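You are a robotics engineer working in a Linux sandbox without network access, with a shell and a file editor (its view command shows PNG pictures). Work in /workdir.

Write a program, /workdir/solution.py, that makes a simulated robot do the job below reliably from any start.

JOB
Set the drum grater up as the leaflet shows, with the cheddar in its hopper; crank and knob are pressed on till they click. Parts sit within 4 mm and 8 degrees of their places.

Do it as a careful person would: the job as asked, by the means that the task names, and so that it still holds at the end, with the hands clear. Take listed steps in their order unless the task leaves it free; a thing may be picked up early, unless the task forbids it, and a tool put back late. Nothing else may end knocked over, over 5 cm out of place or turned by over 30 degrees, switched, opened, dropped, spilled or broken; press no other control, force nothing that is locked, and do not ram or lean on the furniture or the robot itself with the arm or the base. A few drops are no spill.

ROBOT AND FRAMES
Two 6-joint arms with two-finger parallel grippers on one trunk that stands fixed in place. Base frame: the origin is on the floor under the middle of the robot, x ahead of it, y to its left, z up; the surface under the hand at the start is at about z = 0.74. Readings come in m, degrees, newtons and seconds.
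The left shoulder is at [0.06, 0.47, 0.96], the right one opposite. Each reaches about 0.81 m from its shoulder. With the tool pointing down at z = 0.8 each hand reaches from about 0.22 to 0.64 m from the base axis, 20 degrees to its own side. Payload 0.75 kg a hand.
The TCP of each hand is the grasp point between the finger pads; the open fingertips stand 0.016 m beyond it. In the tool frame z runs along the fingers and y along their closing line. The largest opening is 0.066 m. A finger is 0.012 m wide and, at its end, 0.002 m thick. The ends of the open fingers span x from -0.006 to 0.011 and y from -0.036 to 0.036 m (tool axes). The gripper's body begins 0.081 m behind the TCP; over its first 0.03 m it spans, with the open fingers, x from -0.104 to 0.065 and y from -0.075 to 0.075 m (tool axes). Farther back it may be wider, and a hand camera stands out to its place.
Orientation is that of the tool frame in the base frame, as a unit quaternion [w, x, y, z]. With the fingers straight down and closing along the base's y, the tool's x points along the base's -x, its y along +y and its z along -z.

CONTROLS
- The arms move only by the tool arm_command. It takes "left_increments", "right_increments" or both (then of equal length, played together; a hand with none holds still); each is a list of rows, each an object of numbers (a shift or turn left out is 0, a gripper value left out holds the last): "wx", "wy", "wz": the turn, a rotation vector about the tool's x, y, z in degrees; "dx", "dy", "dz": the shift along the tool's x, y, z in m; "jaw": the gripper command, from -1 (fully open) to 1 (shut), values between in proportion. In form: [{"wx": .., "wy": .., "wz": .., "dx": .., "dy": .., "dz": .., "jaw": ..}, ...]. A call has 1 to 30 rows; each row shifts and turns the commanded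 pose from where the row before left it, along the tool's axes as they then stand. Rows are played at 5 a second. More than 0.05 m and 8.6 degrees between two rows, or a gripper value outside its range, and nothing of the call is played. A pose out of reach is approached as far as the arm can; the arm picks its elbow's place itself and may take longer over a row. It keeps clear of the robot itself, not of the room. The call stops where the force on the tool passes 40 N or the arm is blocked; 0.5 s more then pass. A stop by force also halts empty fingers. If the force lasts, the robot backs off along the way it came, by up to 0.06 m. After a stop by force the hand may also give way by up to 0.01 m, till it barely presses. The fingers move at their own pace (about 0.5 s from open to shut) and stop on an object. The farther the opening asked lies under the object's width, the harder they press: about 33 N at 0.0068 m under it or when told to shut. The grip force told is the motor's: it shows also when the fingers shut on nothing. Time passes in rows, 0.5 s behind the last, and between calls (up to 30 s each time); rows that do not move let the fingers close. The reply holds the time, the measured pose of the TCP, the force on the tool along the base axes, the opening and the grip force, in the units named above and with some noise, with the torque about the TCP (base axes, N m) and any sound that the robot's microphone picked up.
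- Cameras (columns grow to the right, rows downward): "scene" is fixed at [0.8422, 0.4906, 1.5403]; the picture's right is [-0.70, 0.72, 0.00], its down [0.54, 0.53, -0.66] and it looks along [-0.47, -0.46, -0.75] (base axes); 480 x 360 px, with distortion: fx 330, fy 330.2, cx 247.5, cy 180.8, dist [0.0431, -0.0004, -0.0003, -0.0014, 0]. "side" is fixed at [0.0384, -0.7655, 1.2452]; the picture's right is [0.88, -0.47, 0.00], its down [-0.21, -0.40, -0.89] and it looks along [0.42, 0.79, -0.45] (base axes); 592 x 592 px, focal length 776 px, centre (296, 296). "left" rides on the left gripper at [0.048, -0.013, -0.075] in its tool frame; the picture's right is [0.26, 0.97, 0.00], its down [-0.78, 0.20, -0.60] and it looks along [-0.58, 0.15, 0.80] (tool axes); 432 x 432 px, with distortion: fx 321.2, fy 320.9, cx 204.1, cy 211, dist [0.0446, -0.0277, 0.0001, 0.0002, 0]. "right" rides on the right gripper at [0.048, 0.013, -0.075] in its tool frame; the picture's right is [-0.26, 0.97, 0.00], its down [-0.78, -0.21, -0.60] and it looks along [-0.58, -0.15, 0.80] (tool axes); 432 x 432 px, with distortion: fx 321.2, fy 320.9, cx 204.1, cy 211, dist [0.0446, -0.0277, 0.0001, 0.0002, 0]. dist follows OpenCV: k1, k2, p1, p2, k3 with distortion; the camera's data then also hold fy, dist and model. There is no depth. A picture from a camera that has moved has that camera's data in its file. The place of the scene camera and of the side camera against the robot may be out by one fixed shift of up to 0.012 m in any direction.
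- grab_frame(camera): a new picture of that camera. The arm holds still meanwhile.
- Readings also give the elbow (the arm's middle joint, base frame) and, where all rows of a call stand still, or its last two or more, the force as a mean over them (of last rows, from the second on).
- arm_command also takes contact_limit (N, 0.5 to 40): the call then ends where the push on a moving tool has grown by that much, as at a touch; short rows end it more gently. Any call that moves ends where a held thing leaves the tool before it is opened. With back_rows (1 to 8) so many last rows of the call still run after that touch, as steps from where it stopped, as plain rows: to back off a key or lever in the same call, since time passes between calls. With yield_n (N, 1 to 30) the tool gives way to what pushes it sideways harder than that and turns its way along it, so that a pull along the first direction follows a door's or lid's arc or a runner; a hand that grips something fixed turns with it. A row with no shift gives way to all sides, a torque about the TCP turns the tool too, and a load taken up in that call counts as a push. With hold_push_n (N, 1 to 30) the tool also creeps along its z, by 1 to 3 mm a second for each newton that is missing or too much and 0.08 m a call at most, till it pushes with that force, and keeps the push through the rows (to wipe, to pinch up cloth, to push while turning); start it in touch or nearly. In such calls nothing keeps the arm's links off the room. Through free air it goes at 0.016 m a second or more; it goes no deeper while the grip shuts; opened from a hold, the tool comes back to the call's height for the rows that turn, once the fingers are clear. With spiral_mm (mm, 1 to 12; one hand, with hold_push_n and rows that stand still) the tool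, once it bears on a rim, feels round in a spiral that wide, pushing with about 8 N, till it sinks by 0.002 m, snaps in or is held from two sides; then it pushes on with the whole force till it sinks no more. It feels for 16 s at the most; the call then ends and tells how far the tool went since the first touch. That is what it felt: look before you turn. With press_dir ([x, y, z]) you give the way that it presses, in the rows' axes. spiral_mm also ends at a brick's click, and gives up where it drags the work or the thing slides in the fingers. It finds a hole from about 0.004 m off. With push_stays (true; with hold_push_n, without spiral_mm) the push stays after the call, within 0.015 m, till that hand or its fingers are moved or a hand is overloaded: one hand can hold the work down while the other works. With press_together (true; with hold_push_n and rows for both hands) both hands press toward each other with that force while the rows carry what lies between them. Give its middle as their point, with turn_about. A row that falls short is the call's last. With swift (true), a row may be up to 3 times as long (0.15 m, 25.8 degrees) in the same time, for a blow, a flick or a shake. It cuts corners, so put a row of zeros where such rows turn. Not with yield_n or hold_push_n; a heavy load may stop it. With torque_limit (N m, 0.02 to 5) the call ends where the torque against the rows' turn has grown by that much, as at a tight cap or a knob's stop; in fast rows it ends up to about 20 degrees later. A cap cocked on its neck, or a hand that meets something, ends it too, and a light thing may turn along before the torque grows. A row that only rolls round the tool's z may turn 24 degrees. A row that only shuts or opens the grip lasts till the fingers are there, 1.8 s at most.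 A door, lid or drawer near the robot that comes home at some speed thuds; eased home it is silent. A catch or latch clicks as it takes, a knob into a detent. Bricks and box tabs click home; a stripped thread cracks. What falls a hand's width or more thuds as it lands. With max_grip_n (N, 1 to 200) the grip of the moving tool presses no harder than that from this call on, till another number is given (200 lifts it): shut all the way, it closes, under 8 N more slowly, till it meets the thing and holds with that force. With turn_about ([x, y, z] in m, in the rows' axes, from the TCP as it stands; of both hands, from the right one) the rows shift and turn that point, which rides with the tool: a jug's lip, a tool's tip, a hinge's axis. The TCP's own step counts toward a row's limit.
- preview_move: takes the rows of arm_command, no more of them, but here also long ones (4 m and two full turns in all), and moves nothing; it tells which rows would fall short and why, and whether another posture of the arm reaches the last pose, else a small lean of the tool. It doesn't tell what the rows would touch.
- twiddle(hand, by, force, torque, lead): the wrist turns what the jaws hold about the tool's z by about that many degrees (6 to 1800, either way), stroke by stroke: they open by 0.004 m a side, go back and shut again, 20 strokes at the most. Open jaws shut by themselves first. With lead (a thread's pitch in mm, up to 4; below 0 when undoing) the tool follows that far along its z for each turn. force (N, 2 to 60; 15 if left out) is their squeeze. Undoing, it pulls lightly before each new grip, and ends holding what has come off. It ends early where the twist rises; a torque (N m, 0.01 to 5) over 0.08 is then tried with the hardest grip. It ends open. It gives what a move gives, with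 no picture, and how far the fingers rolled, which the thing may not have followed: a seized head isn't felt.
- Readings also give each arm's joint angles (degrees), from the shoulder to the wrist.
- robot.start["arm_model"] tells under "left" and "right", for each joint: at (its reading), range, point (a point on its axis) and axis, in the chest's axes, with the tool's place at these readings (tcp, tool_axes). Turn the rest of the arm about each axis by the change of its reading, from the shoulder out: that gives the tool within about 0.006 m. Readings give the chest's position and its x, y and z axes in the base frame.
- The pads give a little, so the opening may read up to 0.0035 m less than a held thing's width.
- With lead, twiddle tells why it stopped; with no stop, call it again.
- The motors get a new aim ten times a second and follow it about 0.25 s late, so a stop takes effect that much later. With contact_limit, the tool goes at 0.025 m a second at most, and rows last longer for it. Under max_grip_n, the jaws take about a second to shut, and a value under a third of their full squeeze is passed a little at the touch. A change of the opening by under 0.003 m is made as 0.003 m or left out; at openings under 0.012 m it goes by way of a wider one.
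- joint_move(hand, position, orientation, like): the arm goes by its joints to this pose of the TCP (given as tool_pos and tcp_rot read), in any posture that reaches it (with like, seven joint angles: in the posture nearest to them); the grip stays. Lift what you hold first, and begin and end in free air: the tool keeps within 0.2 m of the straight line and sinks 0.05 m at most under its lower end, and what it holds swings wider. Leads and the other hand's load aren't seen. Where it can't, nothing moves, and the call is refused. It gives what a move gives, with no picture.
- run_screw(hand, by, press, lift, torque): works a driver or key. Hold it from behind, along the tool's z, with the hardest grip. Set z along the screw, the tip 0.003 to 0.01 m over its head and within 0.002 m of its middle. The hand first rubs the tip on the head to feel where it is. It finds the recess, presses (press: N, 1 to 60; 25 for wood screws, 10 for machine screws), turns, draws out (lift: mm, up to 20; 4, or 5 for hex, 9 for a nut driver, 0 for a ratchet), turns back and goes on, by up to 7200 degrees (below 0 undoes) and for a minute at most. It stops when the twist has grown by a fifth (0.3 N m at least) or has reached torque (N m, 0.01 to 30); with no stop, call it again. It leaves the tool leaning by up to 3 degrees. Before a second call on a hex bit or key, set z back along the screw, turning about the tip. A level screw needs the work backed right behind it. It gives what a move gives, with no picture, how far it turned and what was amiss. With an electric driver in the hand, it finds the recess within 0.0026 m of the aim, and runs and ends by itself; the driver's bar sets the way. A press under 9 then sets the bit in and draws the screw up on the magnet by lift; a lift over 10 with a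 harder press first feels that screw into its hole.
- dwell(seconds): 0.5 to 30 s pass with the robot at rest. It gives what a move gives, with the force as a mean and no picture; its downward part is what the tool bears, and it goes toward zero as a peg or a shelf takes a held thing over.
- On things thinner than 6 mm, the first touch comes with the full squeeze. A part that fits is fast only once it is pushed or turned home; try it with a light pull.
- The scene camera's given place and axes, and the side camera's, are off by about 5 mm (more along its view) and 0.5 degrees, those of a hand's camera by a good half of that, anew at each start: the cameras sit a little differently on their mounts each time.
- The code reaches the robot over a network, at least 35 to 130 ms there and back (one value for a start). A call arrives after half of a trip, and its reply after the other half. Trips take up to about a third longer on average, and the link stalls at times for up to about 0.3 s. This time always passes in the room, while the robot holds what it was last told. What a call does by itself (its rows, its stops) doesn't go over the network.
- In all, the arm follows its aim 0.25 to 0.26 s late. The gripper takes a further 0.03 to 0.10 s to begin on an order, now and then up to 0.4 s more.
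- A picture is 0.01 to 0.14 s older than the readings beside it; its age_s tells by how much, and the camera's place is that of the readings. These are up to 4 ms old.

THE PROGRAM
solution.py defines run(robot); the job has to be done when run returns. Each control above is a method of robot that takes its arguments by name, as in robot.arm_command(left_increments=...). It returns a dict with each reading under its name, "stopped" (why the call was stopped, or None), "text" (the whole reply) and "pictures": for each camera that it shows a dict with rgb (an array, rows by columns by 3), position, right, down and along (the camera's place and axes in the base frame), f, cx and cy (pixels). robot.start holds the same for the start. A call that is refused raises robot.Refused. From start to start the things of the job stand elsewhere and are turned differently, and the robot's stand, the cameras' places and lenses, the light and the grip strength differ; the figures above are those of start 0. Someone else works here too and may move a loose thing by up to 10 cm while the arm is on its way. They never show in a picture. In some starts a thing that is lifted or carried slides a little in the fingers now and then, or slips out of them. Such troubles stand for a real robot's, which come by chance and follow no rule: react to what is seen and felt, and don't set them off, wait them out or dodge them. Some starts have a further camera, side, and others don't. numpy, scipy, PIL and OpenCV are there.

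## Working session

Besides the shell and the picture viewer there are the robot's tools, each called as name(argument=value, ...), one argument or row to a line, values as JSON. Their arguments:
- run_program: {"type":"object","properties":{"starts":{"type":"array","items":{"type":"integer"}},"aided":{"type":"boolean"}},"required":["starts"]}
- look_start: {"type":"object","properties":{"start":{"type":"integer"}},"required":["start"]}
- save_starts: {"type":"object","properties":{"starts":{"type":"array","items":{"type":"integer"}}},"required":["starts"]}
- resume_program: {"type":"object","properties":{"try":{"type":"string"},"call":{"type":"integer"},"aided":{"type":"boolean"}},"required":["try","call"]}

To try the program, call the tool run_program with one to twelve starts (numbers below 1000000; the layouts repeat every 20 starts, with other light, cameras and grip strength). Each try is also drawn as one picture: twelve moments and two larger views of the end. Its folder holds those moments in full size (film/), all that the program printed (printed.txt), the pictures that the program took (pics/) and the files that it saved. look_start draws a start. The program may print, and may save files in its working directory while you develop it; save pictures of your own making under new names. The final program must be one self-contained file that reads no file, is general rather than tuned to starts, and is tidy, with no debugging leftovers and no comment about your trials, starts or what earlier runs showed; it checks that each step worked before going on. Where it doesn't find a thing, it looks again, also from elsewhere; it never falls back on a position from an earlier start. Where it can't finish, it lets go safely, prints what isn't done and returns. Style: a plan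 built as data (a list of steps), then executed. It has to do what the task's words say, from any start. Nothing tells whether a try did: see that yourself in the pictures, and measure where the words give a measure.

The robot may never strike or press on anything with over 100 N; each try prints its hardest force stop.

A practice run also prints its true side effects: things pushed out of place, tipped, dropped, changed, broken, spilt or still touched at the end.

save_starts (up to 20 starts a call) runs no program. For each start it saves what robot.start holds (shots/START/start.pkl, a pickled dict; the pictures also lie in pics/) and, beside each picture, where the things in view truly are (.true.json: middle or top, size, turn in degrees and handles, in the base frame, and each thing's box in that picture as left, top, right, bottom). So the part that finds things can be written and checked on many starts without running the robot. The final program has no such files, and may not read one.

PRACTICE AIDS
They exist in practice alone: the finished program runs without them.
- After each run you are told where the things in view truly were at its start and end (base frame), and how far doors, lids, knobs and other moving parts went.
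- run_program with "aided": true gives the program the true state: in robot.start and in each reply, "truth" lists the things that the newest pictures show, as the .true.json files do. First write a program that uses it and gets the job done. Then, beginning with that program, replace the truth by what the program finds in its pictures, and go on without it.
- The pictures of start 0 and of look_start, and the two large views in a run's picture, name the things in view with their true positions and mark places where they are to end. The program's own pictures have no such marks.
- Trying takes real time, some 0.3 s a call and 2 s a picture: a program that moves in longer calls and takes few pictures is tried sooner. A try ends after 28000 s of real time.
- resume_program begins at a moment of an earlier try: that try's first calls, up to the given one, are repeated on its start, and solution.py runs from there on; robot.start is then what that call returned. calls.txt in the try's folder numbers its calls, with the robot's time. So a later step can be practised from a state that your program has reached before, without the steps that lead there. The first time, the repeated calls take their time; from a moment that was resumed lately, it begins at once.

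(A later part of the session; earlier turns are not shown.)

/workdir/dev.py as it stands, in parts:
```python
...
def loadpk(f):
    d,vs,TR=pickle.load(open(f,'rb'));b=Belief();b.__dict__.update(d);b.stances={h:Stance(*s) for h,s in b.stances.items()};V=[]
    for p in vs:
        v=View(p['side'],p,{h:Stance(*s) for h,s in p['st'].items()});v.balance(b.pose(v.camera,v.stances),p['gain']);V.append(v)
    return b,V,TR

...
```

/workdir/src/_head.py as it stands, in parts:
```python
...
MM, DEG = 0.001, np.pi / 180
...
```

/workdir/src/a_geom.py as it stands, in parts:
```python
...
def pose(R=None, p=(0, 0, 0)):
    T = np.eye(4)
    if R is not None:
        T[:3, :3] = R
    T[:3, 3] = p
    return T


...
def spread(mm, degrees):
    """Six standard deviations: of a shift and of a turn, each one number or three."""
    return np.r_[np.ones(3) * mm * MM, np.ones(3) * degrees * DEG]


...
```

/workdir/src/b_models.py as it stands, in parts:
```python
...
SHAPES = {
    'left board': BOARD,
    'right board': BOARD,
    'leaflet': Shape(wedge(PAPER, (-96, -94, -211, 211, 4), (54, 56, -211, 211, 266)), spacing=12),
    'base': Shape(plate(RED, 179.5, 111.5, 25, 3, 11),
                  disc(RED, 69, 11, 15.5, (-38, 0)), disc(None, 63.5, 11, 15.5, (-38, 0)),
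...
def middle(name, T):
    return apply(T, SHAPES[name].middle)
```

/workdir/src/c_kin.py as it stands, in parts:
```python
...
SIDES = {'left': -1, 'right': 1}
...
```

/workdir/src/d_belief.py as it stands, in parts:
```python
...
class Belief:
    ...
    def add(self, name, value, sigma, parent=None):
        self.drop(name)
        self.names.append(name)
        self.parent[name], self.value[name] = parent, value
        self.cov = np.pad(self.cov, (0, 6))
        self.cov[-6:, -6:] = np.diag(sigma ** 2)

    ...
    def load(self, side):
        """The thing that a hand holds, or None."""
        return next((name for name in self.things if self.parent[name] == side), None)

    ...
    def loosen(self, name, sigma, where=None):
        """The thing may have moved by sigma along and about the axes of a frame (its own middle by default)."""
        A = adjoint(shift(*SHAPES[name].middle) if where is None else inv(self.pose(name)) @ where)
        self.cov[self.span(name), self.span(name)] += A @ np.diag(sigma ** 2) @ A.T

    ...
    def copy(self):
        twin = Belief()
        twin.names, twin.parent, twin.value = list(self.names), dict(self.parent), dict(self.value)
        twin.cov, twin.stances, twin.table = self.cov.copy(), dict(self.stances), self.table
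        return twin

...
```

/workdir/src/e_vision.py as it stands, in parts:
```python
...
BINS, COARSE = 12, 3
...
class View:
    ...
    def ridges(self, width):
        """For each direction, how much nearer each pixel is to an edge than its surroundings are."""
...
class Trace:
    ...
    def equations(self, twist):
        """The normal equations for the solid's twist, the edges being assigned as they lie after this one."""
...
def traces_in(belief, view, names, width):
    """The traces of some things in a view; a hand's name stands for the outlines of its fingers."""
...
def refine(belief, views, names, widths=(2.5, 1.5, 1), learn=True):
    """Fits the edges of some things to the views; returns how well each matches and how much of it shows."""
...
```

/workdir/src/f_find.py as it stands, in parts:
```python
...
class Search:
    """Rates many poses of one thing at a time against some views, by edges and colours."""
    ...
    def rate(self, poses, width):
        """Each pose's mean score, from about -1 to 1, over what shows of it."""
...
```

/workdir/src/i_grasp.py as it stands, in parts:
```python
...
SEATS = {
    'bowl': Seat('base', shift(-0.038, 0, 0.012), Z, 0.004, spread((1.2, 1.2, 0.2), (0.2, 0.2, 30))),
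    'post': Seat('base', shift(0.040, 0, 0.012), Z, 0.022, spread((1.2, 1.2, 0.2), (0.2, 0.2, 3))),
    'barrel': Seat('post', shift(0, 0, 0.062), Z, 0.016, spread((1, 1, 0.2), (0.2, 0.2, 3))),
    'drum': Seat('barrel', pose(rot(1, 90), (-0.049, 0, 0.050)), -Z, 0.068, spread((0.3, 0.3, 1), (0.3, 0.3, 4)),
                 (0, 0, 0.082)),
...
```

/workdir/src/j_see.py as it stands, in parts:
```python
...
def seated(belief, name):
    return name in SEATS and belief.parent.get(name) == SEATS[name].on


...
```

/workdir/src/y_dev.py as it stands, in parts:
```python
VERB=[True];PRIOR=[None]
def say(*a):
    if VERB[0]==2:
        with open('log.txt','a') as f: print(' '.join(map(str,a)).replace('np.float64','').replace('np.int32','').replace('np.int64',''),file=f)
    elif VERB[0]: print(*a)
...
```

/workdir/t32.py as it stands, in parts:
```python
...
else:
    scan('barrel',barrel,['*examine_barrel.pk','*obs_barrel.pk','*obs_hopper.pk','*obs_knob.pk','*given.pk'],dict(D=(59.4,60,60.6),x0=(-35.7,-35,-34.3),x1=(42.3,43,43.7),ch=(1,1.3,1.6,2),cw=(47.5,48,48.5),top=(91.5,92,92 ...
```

```bash
cd /workdir && cat > t41.py <<'EOF'
from dev import *
VERB[0]=0
# hopper present (seated) against phantom
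rows=[]
for f in sorted(glob.glob('runs/03[012]*/[0-9]*.pk')):
    tag=f.split('/')[-1][4:-3]
    if not any(k in tag for k in ('obs_cheddar','obs_pusher','obs_hopper','examine_hopper','examine_barrel','examine_knob','examine_cheddar','examine_pusher','obs_barrel')): continue
    d=pickle.load(open(f,'rb'))[0]
    if d['parent'].get('barrel')!='post': continue
    there=d['parent'].get('hopper')=='barrel'
    if d['parent'].get('hopper') in SIDES: continue
    b,V,TR=loadpk(f)
    ch=seated(b,'cheddar');pu=seated(b,'pusher')
    if not there: b.add('hopper',SEATS['hopper'].pose,SEATS['hopper'].play,'barrel')
    else: b.loosen('hopper',SEATS['hopper'].play*.6)
    t=b.copy();m,s=refine(t,V,['hopper'],(5,2.5,1.5,1))['hopper']
    if s<4: continue
    r=Search(b,V,'hopper').rate(t.pose('hopper')[None],1)[0]
    per=[(round(x.match,2),round(x.size)) for v in V for x in traces_in(t,v,['hopper'],1) if x.equations(np.zeros(6))]
    print(int(there),int(ch),int(pu),f[5:],f'{m:.2f}/{s:.0f} rate {r:.2f}',str(per).replace('np.float64',''),flush=True)
EOF
timeout 570 python3 t41.py > t41.txt; sort t41.txt | wc -l; sort t41.txt | awk '{print}' | head -400 | awk 'NR%3==0' ; sed -n '/^class Search/,/^def choose/p' src/f_find.py
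```

```text
283
0 0 0 030_start0/333_examine_knob.pk 0.45/136 rate 0.05 [((0.27), 63), ((0.6), 74)]
0 0 0 030_start1/355_examine_knob.pk 0.35/181 rate -0.00 [((0.3), 63), ((0.36), 118)]
0 0 0 030_start19/313_examine_knob.pk 0.44/13 rate 0.02 [((0.43), 13)]
0 0 0 030_start3/300_examine_knob.pk 0.33/16 rate 0.00 [((0.34), 17)]
0 0 0 030_start4/181_obs_barrel.pk 0.39/265 rate -0.05 [((0.41), 197), ((0.32), 73)]
0 0 0 030_start4/378_examine_knob.pk 0.41/99 rate 0.04 [((0.32), 64), ((0.57), 35)]
0 0 0 030_start9/329_examine_knob.pk 0.59/81 rate 0.14 [((0.36), 4), ((0.57), 77)]
0 0 0 031_start22/327_examine_knob.pk 0.26/30 rate -0.08 [((0.25), 30)]
0 0 0 031_start24/330_obs_barrel.pk 0.46/277 rate 0.09 [((0.41), 213), ((0.48), 65)]
0 0 0 031_start24/563_examine_knob.pk 0.44/134 rate 0.04 [((0.33), 61), ((0.53), 73)]
0 0 0 031_start26/146_obs_barrel.pk 0.46/273 rate 0.13 [((0.47), 198), ((0.44), 69)]
0 0 0 031_start26/319_examine_knob.pk 0.59/112 rate 0.13 [((0.65), 31), ((0.53), 75)]
0 0 0 031_start27/330_examine_knob.pk 0.49/138 rate 0.04 [((0.37), 63), ((0.56), 76)]
0 0 0 031_start28/292_examine_knob.pk 0.34/32 rate -0.04 [((0.31), 32)]
0 0 0 031_start31/350_examine_knob.pk 0.53/10 rate 0.04 [((0.52), 10)]
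0 0 0 031_start35/298_examine_knob.pk 0.19/30 rate -0.10 [((0.2), 31)]
0 0 0 032_start29/134_obs_barrel.pk 0.48/263 rate 0.02 [((0.48), 193), ((0.43), 77)]
0 0 0 032_start29/345_examine_knob.pk 0.38/98 rate -0.04 [((0.3), 60), ((0.42), 37)]
0 0 0 032_start30/317_examine_knob.pk 0.43/134 rate 0.08 [((0.21), 66), ((0.61), 70)]
0 0 0 032_start32/354_examine_knob.pk 0.43/102 rate 0.04 [((0.25), 30), ((0.47), 76)]
0 0 0 032_start33/333_examine_knob.pk 0.37/168 rate -0.05 [((0.23), 49), ((0.41), 122)]
0 0 0 032_start34/269_examine_barrel.pk 0.45/197 rate -0.06 [((0.4), 98), ((0.48), 100)]
0 0 0 032_start34/443_examine_knob.pk 0.39/92 rate -0.02 [((0.28), 60), ((0.49), 33)]
0 0 0 032_start36/372_examine_knob.pk 0.43/28 rate 0.07 [((0.44), 29)]
0 0 0 032_start37/261_examine_knob.pk 0.34/34 rate -0.05 [((0.33), 34)]
0 0 0 032_start44/335_examine_knob.pk 0.42/23 rate -0.04 [((0.39), 22)]
1 0 0 030_start0/371_obs_hopper.pk 0.59/285 rate 0.46 [((0.62), 119), ((0.55), 166)]
1 0 0 030_start1/395_obs_hopper.pk 0.60/275 rate 0.52 [((0.61), 94), ((0.59), 179)]
1 0 0 030_start1/413_obs_cheddar.pk 0.55/113 rate 0.45 [((0.52), 86), ((0.62), 27)]
1 0 0 030_start19/425_obs_cheddar.pk 0.58/144 rate 0.53 [((0.56), 115), ((0.57), 26)]
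1 0 0 030_start3/402_obs_cheddar.pk 0.61/148 rate 0.43 [((0.59), 62), ((0.6), 86)]
1 0 0 030_start4/424_obs_cheddar.pk 0.61/181 rate 0.39 [((0.58), 126), ((0.65), 59)]
1 0 0 030_start9/384_obs_cheddar.pk 0.66/192 rate 0.47 [((0.62), 120), ((0.64), 72)]
1 0 0 031_start22/431_obs_cheddar.pk 0.61/163 rate 0.24 [((0.59), 105), ((0.6), 61)]
1 0 0 031_start24/608_obs_cheddar.pk 0.59/124 rate 0.47 [((0.57), 85), ((0.54), 37)]
1 0 0 031_start25/393_obs_cheddar.pk 0.63/154 rate 0.52 [((0.6), 124), ((0.65), 30)]
1 0 0 031_start26/365_obs_cheddar.pk 0.61/141 rate 0.22 [((0.61), 115), ((0.56), 26)]
1 0 0 031_start27/388_obs_cheddar.pk 0.56/178 rate 0.41 [((0.51), 119), ((0.55), 58)]
1 0 0 031_start28/381_obs_cheddar.pk 0.64/145 rate 0.43 [((0.6), 125), ((0.65), 21)]
1 0 0 031_start31/436_obs_cheddar.pk 0.59/115 rate 0.42 [((0.54), 90), ((0.65), 26)]
1 0 0 031_start35/407_obs_cheddar.pk 0.61/130 rate 0.47 [((0.55), 86), ((0.69), 45)]
1 0 0 032_start29/389_obs_cheddar.pk 0.57/151 rate 0.47 [((0.55), 85), ((0.59), 66)]
1 0 0 032_start30/379_obs_cheddar.pk 0.51/163 rate 0.46 [((0.53), 124), ((0.35), 39)]
1 0 0 032_start32/398_obs_cheddar.pk 0.59/119 rate 0.51 [((0.51), 83), ((0.67), 34)]
1 0 0 032_start33/391_obs_cheddar.pk 0.57/142 rate 0.41 [((0.54), 120), ((0.65), 23)]
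1 0 0 032_start34/487_obs_cheddar.pk 0.54/183 rate 0.45 [((0.5), 78), ((0.55), 102)]
1 0 0 032_start36/422_obs_cheddar.pk 0.58/183 rate 0.51 [((0.55), 79), ((0.56), 99)]
1 0 0 032_start37/349_obs_cheddar.pk 0.57/123 rate 0.44 [((0.54), 95), ((0.59), 27)]
1 0 0 032_start44/439_obs_cheddar.pk 0.62/140 rate 0.50 [((0.55), 102), ((0.76), 41)]
1 1 0 030_start0/418_obs_pusher.pk 0.55/98 rate 0.23 [((0.55), 97)]
1 1 0 030_start1/439_obs_pusher.pk 0.56/70 rate 0.50 [((0.55), 70)]
1 1 0 030_start19/456_obs_pusher.pk 0.61/65 rate 0.52 [((0.61), 65)]
1 1 0 030_start3/425_obs_pusher.pk 0.68/85 rate 0.54 [((0.63), 47), ((0.75), 36)]
1 1 0 030_start4/446_obs_pusher.pk 0.61/73 rate 0.49 [((0.61), 73)]
1 1 0 030_start9/401_examine_pusher.pk 0.64/37 rate 0.09 [((0.64), 37)]
1 1 0 031_start22/439_obs_cheddar.pk 0.61/200 rate 0.30 [((0.66), 89), ((0.57), 110)]
1 1 0 031_start24/616_obs_cheddar.pk 0.64/185 rate 0.51 [((0.62), 75), ((0.63), 110)]
1 1 0 031_start25/405_obs_cheddar.pk 0.61/232 rate 0.52 [((0.61), 112), ((0.59), 121)]
1 1 0 031_start26/373_obs_cheddar.pk 0.68/169 rate 0.35 [((0.68), 96), ((0.68), 73)]
1 1 0 031_start27/398_obs_cheddar.pk 0.55/210 rate 0.48 [((0.53), 103), ((0.57), 108)]
1 1 0 031_start28/394_obs_cheddar.pk 0.63/227 rate 0.55 [((0.63), 108), ((0.61), 117)]
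1 1 0 031_start31/444_obs_cheddar.pk 0.62/193 rate 0.59 [((0.55), 77), ((0.64), 114)]
1 1 0 031_start35/416_obs_cheddar.pk 0.63/187 rate 0.56 [((0.6), 73), ((0.64), 113)]
1 1 0 032_start29/396_obs_cheddar.pk 0.62/195 rate 0.56 [((0.58), 73), ((0.61), 117)]
1 1 0 032_start30/388_obs_cheddar.pk 0.60/179 rate 0.50 [((0.57), 102), ((0.63), 77)]
1 1 0 032_start30/403_obs_pusher.pk 0.63/72 rate 0.52 [((0.62), 70), ((0.77), 2)]
1 1 0 032_start32/420_obs_pusher.pk 0.57/69 rate 0.54 [((0.56), 70)]
1 1 0 032_start33/414_obs_pusher.pk 0.59/77 rate 0.50 [((0.6), 69), ((0.57), 8)]
1 1 0 032_start34/513_obs_pusher.pk 0.59/67 rate 0.41 [((0.59), 67)]
1 1 0 032_start36/448_obs_pusher.pk 0.61/69 rate 0.50 [((0.62), 69)]
1 1 0 032_start37/374_obs_pusher.pk 0.63/67 rate 0.45 [((0.64), 67)]
1 1 0 032_start44/464_obs_pusher.pk 0.60/72 rate 0.40 [((0.6), 72)]
1 1 1 030_start0/436_examine_barrel.pk 0.64/96 rate 0.35 [((0.7), 41), ((0.58), 55)]
1 1 1 030_start1/461_examine_barrel.pk 0.72/97 rate 0.26 [((0.74), 49), ((0.7), 50)]
1 1 1 030_start19/477_examine_barrel.pk 0.67/102 rate 0.30 [((0.79), 49), ((0.56), 51)]
1 1 1 030_start3/446_examine_barrel.pk 0.67/93 rate 0.18 [((0.71), 52), ((0.59), 42)]
1 1 1 030_start4/468_examine_barrel.pk 0.71/109 rate 0.39 [((0.72), 54), ((0.69), 54)]
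1 1 1 030_start9/437_examine_barrel.pk 0.66/92 rate 0.22 [((0.67), 52), ((0.65), 39)]
1 1 1 031_start22/481_examine_barrel.pk 0.73/86 rate 0.27 [((0.8), 50), ((0.62), 35)]
1 1 1 031_start24/653_examine_barrel.pk 0.70/103 rate 0.29 [((0.76), 53), ((0.64), 52)]
1 1 1 031_start25/440_examine_barrel.pk 0.62/90 rate 0.24 [((0.66), 48), ((0.57), 41)]
1 1 1 031_start26/414_examine_barrel.pk 0.71/90 rate 0.34 [((0.75), 53), ((0.65), 36)]
1 1 1 031_start27/433_examine_barrel.pk 0.68/116 rate 0.23 [((0.68), 50), ((0.68), 67)]
1 1 1 031_start28/429_examine_barrel.pk 0.71/92 rate 0.28 [((0.74), 51), ((0.67), 38)]
1 1 1 031_start31/486_examine_barrel.pk 0.65/106 rate 0.25 [((0.64), 51), ((0.65), 55)]
1 1 1 031_start35/452_examine_barrel.pk 0.67/95 rate 0.22 [((0.66), 53), ((0.67), 42)]
1 1 1 032_start29/429_examine_barrel.pk 0.74/104 rate 0.31 [((0.78), 42), ((0.72), 61)]
1 1 1 032_start30/422_examine_barrel.pk 0.67/121 rate 0.28 [((0.67), 54), ((0.66), 70)]
1 1 1 032_start32/440_examine_barrel.pk 0.67/81 rate 0.23 [((0.7), 48), ((0.63), 33)]
1 1 1 032_start33/440_examine_barrel.pk 0.71/90 rate 0.26 [((0.75), 42), ((0.67), 44)]
1 1 1 032_start34/532_examine_barrel.pk 0.64/103 rate 0.26 [((0.66), 52), ((0.62), 52)]
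1 1 1 032_start36/468_examine_barrel.pk 0.68/96 rate 0.24 [((0.69), 48), ((0.68), 51)]
1 1 1 032_start37/396_examine_barrel.pk 0.71/107 rate 0.27 [((0.77), 54), ((0.64), 53)]
1 1 1 032_start44/483_examine_barrel.pk 0.72/92 rate 0.32 [((0.76), 51), ((0.66), 41)]
class Search:
    """Rates many poses of one thing at a time against some views, by edges and colours."""

    def __init__(self, belief, views, name):
        self.belief, self.name, self.shape, self.scenes = belief, name, SHAPES[name], []
        for view in views:
            depth, paint = view.render(belief, [name])
            behind = np.where(paint >= 0, view.misfit[paint, np.arange(len(paint))], 2)
            evidence = np.tanh((np.minimum(behind, 10) - view.misfit) / 4).astype(np.float32)
            paint, ring = paint.reshape(view.size[::-1] // COARSE), np.ones((3, 3))
            plain = sum(cv2.erode(np.uint8(paint == colour), ring) for colour in (TABLE, WOOD)).ravel()
            self.scenes.append((view, inv(belief.pose(view.camera, view.stances)), depth, evidence, plain))

    def rate(self, poses, width):
        """Each pose's mean score, from about -1 to 1, over what shows of it."""
        shape, total, shown = self.shape, np.zeros(len(poses)), np.full(len(poses), 0.25)
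        for view, to_camera, depth, evidence, plain in self.scenes:
            T = (to_camera @ poses).astype(np.float32)
            centre = T[:, :3, :3] @ shape.middle.astype(np.float32) + T[:, :3, 3]
            index = np.flatnonzero(view.shows(view.project(centre), -60) & (centre[:, 2] < 0.55 + shape.radius))
            R, t = T[index, :3, :3], T[index, :3, 3:]
            aspect = (np.einsum('nij,ni->nj', R, centre[index]) @ ASPECTS.T).argmin(1)
            edges, skins = shape.aspects

            def place(points):
                points = R @ points.astype(np.float32).transpose(0, 2, 1)[aspect] + t
                return (*view.pixels(*points.transpose(1, 0, 2)), points[:, 2])

            def look_up(u, v, z):
                i, j = (np.clip(w + 0.5, 0, n - 1).astype(int) for w, n in zip((u, v), view.size.tolist()))
                cell = j // COARSE * (view.size[0] // COARSE) + i // COARSE
                return i, j, cell, (np.abs(i - u) < 1) & (np.abs(j - v) < 1) & (z < depth[cell] + 4 * MM)

            u, v, z = place(shape.edge[edges])
            u2, v2, _ = place(shape.edge[edges] + MM * shape.along[edges])
            way = np.round(np.arctan2(u2 - u, v - v2) * (BINS / np.pi)).astype(int) % BINS
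            i, j, cell, seen = look_up(u, v, z)
            seen = seen * (0.4 + 0.6 * plain[cell])
            score, share = (seen * view.ridges(width)[way, j, i]).mean(1) / 120, seen.mean(1)
            _, _, cell, seen = look_up(*place(shape.skin[skins]))
            score += 0.4 * share * (seen * evidence[shape.skin_paint[skins][aspect], cell]).sum(1) / (seen.sum(1) + 2)
            weight = 0.4 / np.maximum(centre[index, 2], 0.12)
            total[index] += weight * score
            shown[index] += weight * share
        return total / shown

    def settled(self, R, xy):
        """Poses of the thing turned by R, its middle over xy, lowered till it touches what is under it."""
        hull = np.vstack([self.shape.corners[::1 + len(self.shape.corners) // 80],
                          self.shape.edge[::1 + len(self.shape.edge) // 60]]) - self.shape.middle
        points = hull @ R.transpose(0, 2, 1)
        points[..., :2] += xy[:, None]
        floor = floor_under(self.belief, points)
        return stacked(R, np.c_[xy, (floor - points[..., 2]).max(1)] - R @ self.shape.middle)

    def spots(self, area, count):
        """The places in an area where colours and unexplained edges speak most for the thing."""
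        total, shown = np.zeros(len(area)), np.full(len(area), 0.5)
        points = np.c_[area, floor_under(self.belief, area) + 0.5 * self.shape.radius]
        paints, counts = np.unique(self.shape.skin_paint, return_counts=True)
        for view, to_camera, depth, evidence, plain in self.scenes:
            columns, rows = view.size // COARSE
            busy = cv2.resize(view.ridges(3).max(0).astype(np.float32) / 120, (columns, rows)).ravel() * plain
            image = busy + 0.7 * counts / counts.sum() @ evidence[paints]
            image = cv2.GaussianBlur(np.maximum(image, 0).reshape(rows, columns), (0, 0), 3)
            local = apply(to_camera, points)
            uv = view.project(local)
            index = np.flatnonzero(view.shows(uv) & (local[:, 2] < 0.65))
            cell = (uv[index] // COARSE).astype(int) @ (1, columns)
            seen = local[index, 2] < depth[cell] + 0.01
            total[index] += seen * np.sqrt(image.ravel()[cell])
            shown[index] += seen
        promise = total / shown
        self.promise = promise.copy()  #DEV
        for _ in range(count):
            if promise.max() > 0.65 * np.max(total / shown):
                spot = area[promise.argmax()]
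                promise[np.linalg.norm(area - spot, axis=1) < 0.025] = 0
                yield spot

    def resting(self, spot):
        """The best pose, with its score, for each way in which the thing may rest or lean near a spot."""
        for rest, lean in product(RESTS[self.name], (0, 0.25)):
            def poses(x):
                R = Rotation.from_rotvec(x[:, 3:] @ np.eye(3)[:2]) * Rotation.from_rotvec(x[:, 2:3] * Z)
                return self.settled(R.as_matrix() @ rest, x[:, :2])

            x = RANDOM.normal(size=(1000, 5)) * (8 * MM, 8 * MM, 9, lean, lean) + (*spot, 0, 0, 0)
            stride = np.array([4 * MM, 4 * MM, 8 * MM / self.shape.radius, lean / 2, lean / 2])
            for keep, width in ((20, 3), (12, 3), (8, 3), (4, 3), (3, 1), (2, 1)):
                x = x[np.argsort(-self.rate(poses(x), width))[:keep]]
                x = np.vstack([x, np.repeat(x, 240 // keep, 0) + RANDOM.normal(size=(240, 5)) * stride])
                stride *= 0.7
            scores = self.rate(poses(x), 1)
            yield scores.max() - 0.1 * lean, poses(x)[scores.argmax()]

    def near(self, T, cov):
        """The best pose within a covariance (of twists at the thing's middle) round T, with its score."""
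        values, axes = np.linalg.eigh(cov)
        root, centre = adjoint(pose(T[:3, :3])) @ axes * np.sqrt(np.maximum(values, 0)), middle(self.name, T)

        def poses(x):
            d = x @ root.T
            R = Rotation.from_rotvec(d[:, 3:]).as_matrix() @ T[:3, :3]
            return stacked(R, centre + d[:, :3] - R @ self.shape.middle)

        x, stride = RANDOM.normal(size=(2500, 6)) * RANDOM.uniform(0, 1.5, (2500, 1)), 0.4
        for keep, width in ((40, 3), (20, 3), (10, 3), (5, 1), (2, 1), (1, 1)):
            scores = self.rate(poses(x), width) - 0.004 * (x ** 2).sum(1)
            x = x[np.argsort(-scores)[:keep]]
            x = np.vstack([x, np.repeat(x, 600 // keep, 0) + RANDOM.normal(size=(600, 6)) * stride])
            stride *= 0.6
        return scores.max(), poses(x[:1])[0]


def find_leaflet(belief, views):
    """Finds the leaflet, which faces the robot from behind the work."""
    search = Search(belief, views, 'leaflet')
    x, y, yaw = np.mgrid[0.56:0.82:0.01, -0.3:0.4:0.015, -0.36:0.37:0.06].reshape(3, -1)
    poses = stacked(Rotation.from_rotvec(yaw[:, None] * Z).as_matrix(), np.c_[x, y, np.full(len(x), TABLE_TOP)])
    sigma = spread((8, 8, 0.1), (0.02, 0.02, 2))
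    found = [search.near(T, np.diag(sigma ** 2)) for T in poses[np.argsort(-search.rate(poses, 3))[:8]]]
    choose(belief, views, 'leaflet', [max(found, key=lambda pair: pair[0])[1]], sigma)


def find_part(belief, views, name, area=TABLE_AREA):
    """Looks for a loose thing in an area and enters its best pose; returns its score."""
    belief.drop(name)
    search = Search(belief, views, name)
    found = []
    for spot in search.spots(area[belief.over_table(area, 0.01)], 6):
        found = sorted([*found, *search.resting(spot)], key=lambda pair: -pair[0])
        if found[0][0] > 0.62:
            break
    if not found:
        return 0
    found = sorted([*found, *search.resting(middle(name, found[0][1])[:2])], key=lambda pair: -pair[0])
    say('  found', name, np.array([f[0] for f in found[:4]]))  #DEV
    poses = []
    for score, T in found[:5]:
        if score > found[0][0] - 0.1:
            flips = [] if name in ('bowl', 'cheddar') else [rot(2 if name == 'barrel' else 0, 180)]
            poses += [T] + [T @ about(SHAPES[name].middle, R) for R in flips]
    choose(belief, views, name, poses, spread(3, 4), bonuses=0.5 * search.rate(np.array(poses), 3))
    return search.rate(belief.pose(name)[None], 1)[0]


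def ground(belief, name):
    """Ties a thing to the level surface under it, if it is seen to rest flat on it."""
    T, shape = belief.pose(name), SHAPES[name]
    up = max((rest[2] @ twin[:3, :3] for rest in RESTS[name] for twin in twins(name, 1)), key=lambda v: v @ T[2, :3])
    centre = middle(name, T)
    level = about(centre, cv2.Rodrigues(np.cross(T[:3, :3] @ up, Z))[0]) @ T
    level[2, 3] += floor_under(belief, centre[None])[0] - apply(level, shape.corners)[:, 2].min()
    if abs(middle(name, level)[2] - centre[2]) < 2.5 * MM and apart(level, T)[1] < 4:
        exact = abs(up[2]) > 0.99 or name in ('cheddar', 'post', 'hopper')
        belief.tie(name, level, shift(*centre), spread((99, 99, 0.2), (0.2, 0.2, 99)) * (1 if exact else 3))
```

```bash
cd /workdir && echo phantom top; grep "^0" t41.txt | sort -k7 -n -r | head -12; echo real bottom;  grep "^1" t41.txt | sort -k7 -n | head -24; cat > t42.py <<'EOF'
from dev import *
VERB[0]=0
for f in sorted(glob.glob(f'runs/{sys.argv[1]}*/[0-9]*hopper.pk')):
    b,V,TR=loadpk(f)
    if 'hopper' not in b: continue
    t=b.copy();m,s=refine(t,V,['hopper'],(1,))['hopper']
    r=Search(b,V,'hopper').rate(t.pose('hopper')[None],1)[0]
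    err=np.linalg.norm(middle('hopper',b.W@b.pose('hopper'))-TR['hopper']['centre'])*1000
    print(b.parent['hopper'],f[5:],f'{m:.2f}/{s:.0f} rate {r:.2f} err {err:.0f}',flush=True)
EOF
(python3 t42.py '03[012]' > t42a.txt & python3 t42.py '02[5-9]' > t42b.txt; wait); cat t42a.txt t42b.txt | sort -k5 -n | head -30; cat t42a.txt t42b.txt | wc -l
```

```text
phantom top
0 0 0 032_start29/334_examine_knob.pk 0.60/78 rate 0.17 [((0.38), 5), ((0.59), 73)]
0 0 0 031_start25/345_examine_knob.pk 0.63/29 rate 0.16 [((0.63), 30)]
0 0 0 030_start9/329_examine_knob.pk 0.59/81 rate 0.14 [((0.36), 4), ((0.57), 77)]
0 0 0 031_start26/319_examine_knob.pk 0.59/112 rate 0.13 [((0.65), 31), ((0.53), 75)]
0 0 0 031_start26/146_obs_barrel.pk 0.46/273 rate 0.13 [((0.47), 198), ((0.44), 69)]
0 0 0 032_start37/309_examine_knob.pk 0.54/77 rate 0.11 [((0.29), 6), ((0.54), 67)]
0 0 0 031_start22/373_examine_knob.pk 0.47/130 rate 0.10 [((0.34), 2), ((0.46), 129)]
0 0 0 031_start24/330_obs_barrel.pk 0.46/277 rate 0.09 [((0.41), 213), ((0.48), 65)]
0 0 0 032_start44/190_obs_barrel.pk 0.44/285 rate 0.08 [((0.4), 218), ((0.52), 70)]
0 0 0 032_start30/328_examine_knob.pk 0.48/135 rate 0.08 [((0.28), 64), ((0.61), 71)]
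0 0 0 032_start30/317_examine_knob.pk 0.43/134 rate 0.08 [((0.21), 66), ((0.61), 70)]
0 0 0 032_start37/130_obs_barrel.pk 0.41/259 rate 0.07 [((0.41), 205), ((0.31), 47)]
real bottom
1 1 1 031_start35/457_examine_knob.pk 0.58/54 rate 0.04 [((0.72), 11), ((0.54), 32)]
1 1 1 030_start19/481_examine_knob.pk 0.58/61 rate 0.05 [((0.86), 6), ((0.52), 54)]
1 0 0 032_start37/338_examine_cheddar.pk 0.57/4 rate 0.07 [((0.55), 4)]
1 1 0 030_start9/401_examine_pusher.pk 0.64/37 rate 0.09 [((0.64), 37)]
1 1 1 032_start33/444_examine_knob.pk 0.64/54 rate 0.10 [((0.71), 11), ((0.62), 42)]
1 1 1 031_start25/444_examine_knob.pk 0.72/49 rate 0.13 [((0.79), 12), ((0.68), 39)]
1 1 1 031_start27/437_examine_knob.pk 0.65/52 rate 0.13 [((0.68), 35), ((0.61), 18)]
1 1 1 031_start31/490_examine_knob.pk 0.59/55 rate 0.13 [((0.76), 10), ((0.52), 45)]
1 1 1 032_start32/445_examine_knob.pk 0.71/51 rate 0.14 [((0.77), 11), ((0.68), 40)]
1 1 1 032_start30/426_examine_knob.pk 0.70/44 rate 0.15 [((0.69), 19), ((0.71), 25)]
1 1 0 032_start30/394_obs_pusher.pk 0.65/27 rate 0.18 [((0.66), 27)]
1 1 0 032_start30/399_obs_pusher.pk 0.72/15 rate 0.18 [((0.72), 15)]
1 1 1 030_start3/446_examine_barrel.pk 0.67/93 rate 0.18 [((0.71), 52), ((0.59), 42)]
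1 0 0 030_start1/399_examine_cheddar.pk 0.59/39 rate 0.19 [((0.58), 40)]
1 0 0 031_start26/346_obs_hopper.pk 0.67/191 rate 0.19 [((0.7), 103), ((0.59), 87)]
1 0 0 031_start26/365_obs_cheddar.pk 0.61/141 rate 0.22 [((0.61), 115), ((0.56), 26)]
1 1 0 031_start27/417_obs_pusher.pk 0.54/90 rate 0.22 [((0.55), 59), ((0.27), 31)]
1 1 1 030_start9/437_examine_barrel.pk 0.66/92 rate 0.22 [((0.67), 52), ((0.65), 39)]
1 1 1 031_start27/425_obs_pusher.pk 0.59/103 rate 0.22 [((0.54), 59), ((0.61), 44)]
1 1 1 031_start35/452_examine_barrel.pk 0.67/95 rate 0.22 [((0.66), 53), ((0.67), 42)]
1 1 1 032_start36/472_examine_knob.pk 0.60/43 rate 0.22 [((0.6), 13), ((0.55), 27)]
1 1 0 030_start0/418_obs_pusher.pk 0.55/98 rate 0.23 [((0.55), 97)]
1 1 1 031_start27/433_examine_barrel.pk 0.68/116 rate 0.23 [((0.68), 50), ((0.68), 67)]
1 1 1 032_start32/440_examine_barrel.pk 0.67/81 rate 0.23 [((0.7), 48), ((0.63), 33)]
right 031_start26/339_obs_hopper.pk 0.55/328 rate 0.00 err 0
right 031_start26/336_obs_hopper.pk 0.53/406 rate 0.05 err 1
barrel 029_start6/335_obs_hopper.pk 0.64/202 rate 0.14 err 1
right 029_start6/319_obs_hopper.pk 0.59/391 rate 0.14 err 1
right 029_start6/322_obs_hopper.pk 0.60/391 rate 0.14 err 0
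barrel 031_start26/346_obs_hopper.pk 0.66/191 rate 0.19 err 1
right 031_start26/332_obs_hopper.pk 0.52/273 rate 0.25 err 1
right 030_start3/370_obs_hopper.pk 0.55/341 rate 0.34 err 1
right 030_start9/355_obs_hopper.pk 0.64/366 rate 0.34 err 0
right 031_start31/407_obs_hopper.pk 0.51/337 rate 0.36 err 1
right 030_start0/364_obs_hopper.pk 0.60/367 rate 0.37 err 1
right 029_start6/315_obs_hopper.pk 0.59/252 rate 0.38 err 0
right 030_start0/361_obs_hopper.pk 0.58/368 rate 0.38 err 1
right 030_start9/358_obs_hopper.pk 0.64/367 rate 0.38 err 1
right 027_start19/386_obs_hopper.pk 0.58/343 rate 0.39 err 1
right 030_start19/389_obs_hopper.pk 0.60/342 rate 0.39 err 1
right 031_start25/361_obs_hopper.pk 0.53/346 rate 0.39 err 1
right 032_start30/345_obs_hopper.pk 0.61/393 rate 0.39 err 1
right 028_start11/441_obs_hopper.pk 0.58/325 rate 0.40 err 1
barrel 032_start30/360_obs_hopper.pk 0.57/305 rate 0.41 err 1
right 030_start3/373_obs_hopper.pk 0.60/338 rate 0.41 err 1
right 031_start25/364_obs_hopper.pk 0.54/345 rate 0.41 err 1
right 029_start18/348_obs_hopper.pk 0.58/332 rate 0.42 err 0
right 031_start24/580_obs_hopper.pk 0.60/329 rate 0.42 err 1
right 031_start31/410_obs_hopper.pk 0.57/336 rate 0.42 err 1
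right 032_start34/454_obs_hopper.pk 0.46/256 rate 0.42 err 2
right 027_start7/357_obs_hopper.pk 0.64/251 rate 0.43 err 1
right 027_start7/363_obs_hopper.pk 0.60/372 rate 0.43 err 1
right 031_start35/372_obs_hopper.pk 0.49/350 rate 0.43 err 2
right 025_start2/341_obs_hopper.pk 0.58/349 rate 0.44 err 1
231
```

```bash
cd /workdir && cat > t43.py <<'EOF'
from dev import *
VERB[0]=0
def stands_out(b,V,name,top=0):
    tot=n=0
    for v in V:
        for t in traces_in(b,v,[name],1):
            nrm=t.rows[:,:2];way=np.round(np.arctan2(nrm[:,1],nrm[:,0])*BINS/np.pi).astype(int)%BINS
            i,j=np.round(t.uv).astype(int).T
            w=t.weight*(SHAPES[name].edge[t.index,2]>top*MM)
            tot+=v.ridges(1)[way,j,i]@w/120;n+=w.sum()
    return tot/max(n,1e-9)
for f in sorted(glob.glob(f'runs/{sys.argv[1]}*/[0-9]*.pk')):
    tag=f.split('/')[-1][4:-3]
    if not any(k in tag for k in ('obs_cheddar','obs_pusher','obs_hopper','examine_hopper','examine_barrel','examine_knob','obs_barrel','obs_drum')): continue
    d=pickle.load(open(f,'rb'))[0]
    if d['parent'].get('barrel')!='post': continue
    there=d['parent'].get('hopper')=='barrel' or 'hopper' in tag
    b,V,TR=loadpk(f)
    ch=seated(b,'cheddar');pu=seated(b,'pusher')
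    if not there: b.add('hopper',SEATS['hopper'].pose,spread(1.5,2.5),'barrel')
    else: b.loosen('hopper',SEATS['hopper'].play*.6)
    t=b.copy();m,s=refine(t,V,['hopper'],(5,2.5,1.5,1))['hopper']
    if s<12: continue
    r=Search(b,V,'hopper').rate(t.pose('hopper')[None],1)[0]
    print(int(there),int(ch),int(pu),f[5:],f'{m:.2f}/{s:.0f} rate {r:.2f} {stands_out(t,V,"hopper"):.2f} {stands_out(t,V,"hopper",14):.2f}',b.parent['hopper'],flush=True)
EOF
(timeout 560 python3 t43.py '03[01]' > t43a.txt & timeout 560 python3 t43.py '0[23][29]' > t43b.txt; wait); cat t43a.txt t43b.txt > t43.txt; wc -l t43.txt; echo phantom; grep "^0" t43.txt | sort -k9 -n -r | head -14;grep "^0" t43.txt | sort -k8 -n -r | head -8; echo real; grep "^1" t43.txt | sort -k9 -n | head -30
```

```text
613 t43.txt
phantom
0 0 0 031_start26/308_examine_knob.pk 0.63/107 rate 0.13 0.40 0.31 barrel
0 0 0 030_start3/300_examine_knob.pk 0.51/18 rate 0.05 0.38 0.31 barrel
0 0 0 031_start26/319_examine_knob.pk 0.63/107 rate 0.15 0.40 0.28 barrel
0 0 0 031_start24/372_obs_drum.pk 0.52/53 rate 0.09 0.31 0.28 barrel
0 0 0 031_start28/292_examine_knob.pk 0.49/34 rate -0.01 0.29 0.26 barrel
0 0 0 031_start24/375_obs_drum.pk 0.54/54 rate 0.11 0.33 0.26 barrel
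0 0 0 031_start22/384_examine_knob.pk 0.51/114 rate 0.07 0.34 0.25 barrel
0 0 0 030_start4/202_obs_drum.pk 0.55/70 rate 0.05 0.32 0.25 barrel
0 0 0 029_start17/273_examine_knob.pk 0.43/32 rate -0.02 0.26 0.25 barrel
0 0 0 030_start4/199_obs_drum.pk 0.55/68 rate 0.04 0.32 0.23 barrel
0 0 0 031_start24/509_examine_knob.pk 0.50/29 rate 0.02 0.35 0.22 barrel
0 0 0 029_start16/213_obs_drum.pk 0.58/104 rate 0.06 0.33 0.22 barrel
0 0 0 029_start16/192_obs_drum.pk 0.53/82 rate 0.03 0.31 0.22 barrel
0 0 0 029_start16/189_obs_drum.pk 0.53/82 rate 0.02 0.31 0.22 barrel
0 0 0 030_start4/325_examine_knob.pk 0.54/29 rate 0.03 0.44 0.07 barrel
0 0 0 031_start26/319_examine_knob.pk 0.63/107 rate 0.15 0.40 0.28 barrel
0 0 0 031_start26/308_examine_knob.pk 0.63/107 rate 0.13 0.40 0.31 barrel
0 0 0 031_start25/345_examine_knob.pk 0.66/35 rate 0.12 0.39 0.15 barrel
0 0 0 032_start29/334_examine_knob.pk 0.61/78 rate 0.19 0.38 0.09 barrel
0 0 0 030_start3/300_examine_knob.pk 0.51/18 rate 0.05 0.38 0.31 barrel
0 0 0 032_start36/372_examine_knob.pk 0.53/40 rate 0.04 0.35 0.12 barrel
0 0 0 031_start24/509_examine_knob.pk 0.50/29 rate 0.02 0.35 0.22 barrel
real
1 1 0 031_start27/417_obs_pusher.pk 0.54/90 rate 0.22 0.29 0.27 barrel
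1 0 0 032_start30/379_obs_cheddar.pk 0.51/163 rate 0.46 0.31 0.31 barrel
1 1 0 030_start1/423_obs_cheddar.pk 0.55/191 rate 0.50 0.37 0.32 barrel
1 0 0 032_start34/454_obs_hopper.pk 0.45/256 rate 0.42 0.35 0.33 right
1 1 0 031_start27/398_obs_cheddar.pk 0.55/210 rate 0.48 0.35 0.34 barrel
1 0 0 029_start17/374_obs_cheddar.pk 0.57/101 rate 0.46 0.37 0.36 barrel
1 0 0 030_start19/361_obs_hopper.pk 0.52/166 rate 0.61 0.36 0.36 None
1 0 0 031_start28/353_obs_hopper.pk 0.52/354 rate 0.49 0.38 0.36 right
1 0 0 032_start34/449_obs_hopper.pk 0.50/191 rate 0.53 0.38 0.36 None
1 1 0 029_start18/402_obs_pusher.pk 0.57/105 rate 0.39 0.36 0.36 barrel
1 0 0 029_start18/345_obs_hopper.pk 0.58/334 rate 0.43 0.36 0.37 right
1 0 0 030_start0/392_obs_cheddar.pk 0.51/179 rate 0.27 0.34 0.37 barrel
1 0 0 030_start1/413_obs_cheddar.pk 0.55/113 rate 0.45 0.38 0.37 barrel
1 0 0 030_start19/359_examine_hopper.pk 0.49/308 rate 0.53 0.33 0.37 None
1 0 0 031_start22/409_obs_hopper.pk 0.60/254 rate 0.57 0.37 0.37 barrel
1 0 0 031_start25/349_examine_hopper.pk 0.44/275 rate 0.49 0.33 0.37 None
1 0 0 031_start28/348_obs_hopper.pk 0.53/244 rate 0.58 0.39 0.37 right
1 0 0 031_start28/356_obs_hopper.pk 0.54/353 rate 0.51 0.37 0.37 right
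1 0 0 031_start35/372_obs_hopper.pk 0.49/350 rate 0.44 0.34 0.37 right
1 0 0 031_start35/404_obs_cheddar.pk 0.53/116 rate 0.44 0.37 0.37 barrel
1 0 0 032_start36/419_obs_cheddar.pk 0.52/170 rate 0.40 0.33 0.37 barrel
1 1 0 031_start31/467_obs_pusher.pk 0.58/96 rate 0.38 0.38 0.37 barrel
1 0 0 030_start19/377_examine_hopper.pk 0.43/301 rate 0.55 0.34 0.38 None
1 0 0 031_start25/356_obs_hopper.pk 0.51/235 rate 0.58 0.36 0.38 right
1 0 0 031_start25/364_obs_hopper.pk 0.54/345 rate 0.41 0.36 0.38 right
1 0 0 031_start26/326_obs_hopper.pk 0.52/191 rate 0.47 0.40 0.38 None
1 0 0 031_start27/385_obs_cheddar.pk 0.54/185 rate 0.39 0.36 0.38 barrel
1 0 0 032_start32/370_obs_hopper.pk 0.52/358 rate 0.54 0.37 0.38 right
1 0 0 032_start34/484_obs_cheddar.pk 0.54/181 rate 0.43 0.36 0.38 barrel
1 0 0 032_start37/324_obs_hopper.pk 0.52/353 rate 0.44 0.38 0.38 right
```

```bash
cd /workdir && grep "^0" t43.txt | awk '{split($5,a,"/"); if (a[2]>110) print $9}' | sort -n | awk '{v[NR]=$1} END{print NR, v[1], v[int(NR/2)], v[int(NR*.9)], v[int(NR*.97)], v[NR]}'; grep -n "fair(" src/*.py | cut -c1-200; grep -n "\.index\b" src/*.py *.py | grep -v "names.index\|SIDES).index\|s.index\|solution" | cut -c1-140 | head
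```

```text
115 0.04 0.13 0.17 0.19 0.25
src/j_see.py:17:def fair(name, match):
src/j_see.py:58:    misfits = [name for name, (match, size) in fits.items() if size and not fair(name, match) and name not in SIDES]
src/j_see.py:65:    rig.doubtful |= {name for name in rig.misfits if not fair(name, 1.6 * fits[name][0])}
src/j_see.py:105:    if name == 'knob' and fair(name, match) and not seated(belief, name) and knob_reversed(trial, views):
src/j_see.py:110:    if fair(name, match):
src/j_see.py:113:    return fair(name, match)
src/e_vision.py:170:        self.index = index[keep]  #DEV
fitdim.py:19:                        R=(inv(b.pose(v.camera,v.stances))@b.pose(t.name,v.stances))[:3,:3];J[:,N:]=np.einsum('ni,kni->nk',t.ro
t43.py:9:            w=t.weight*(SHAPES[name].edge[t.index,2]>top*MM)
```

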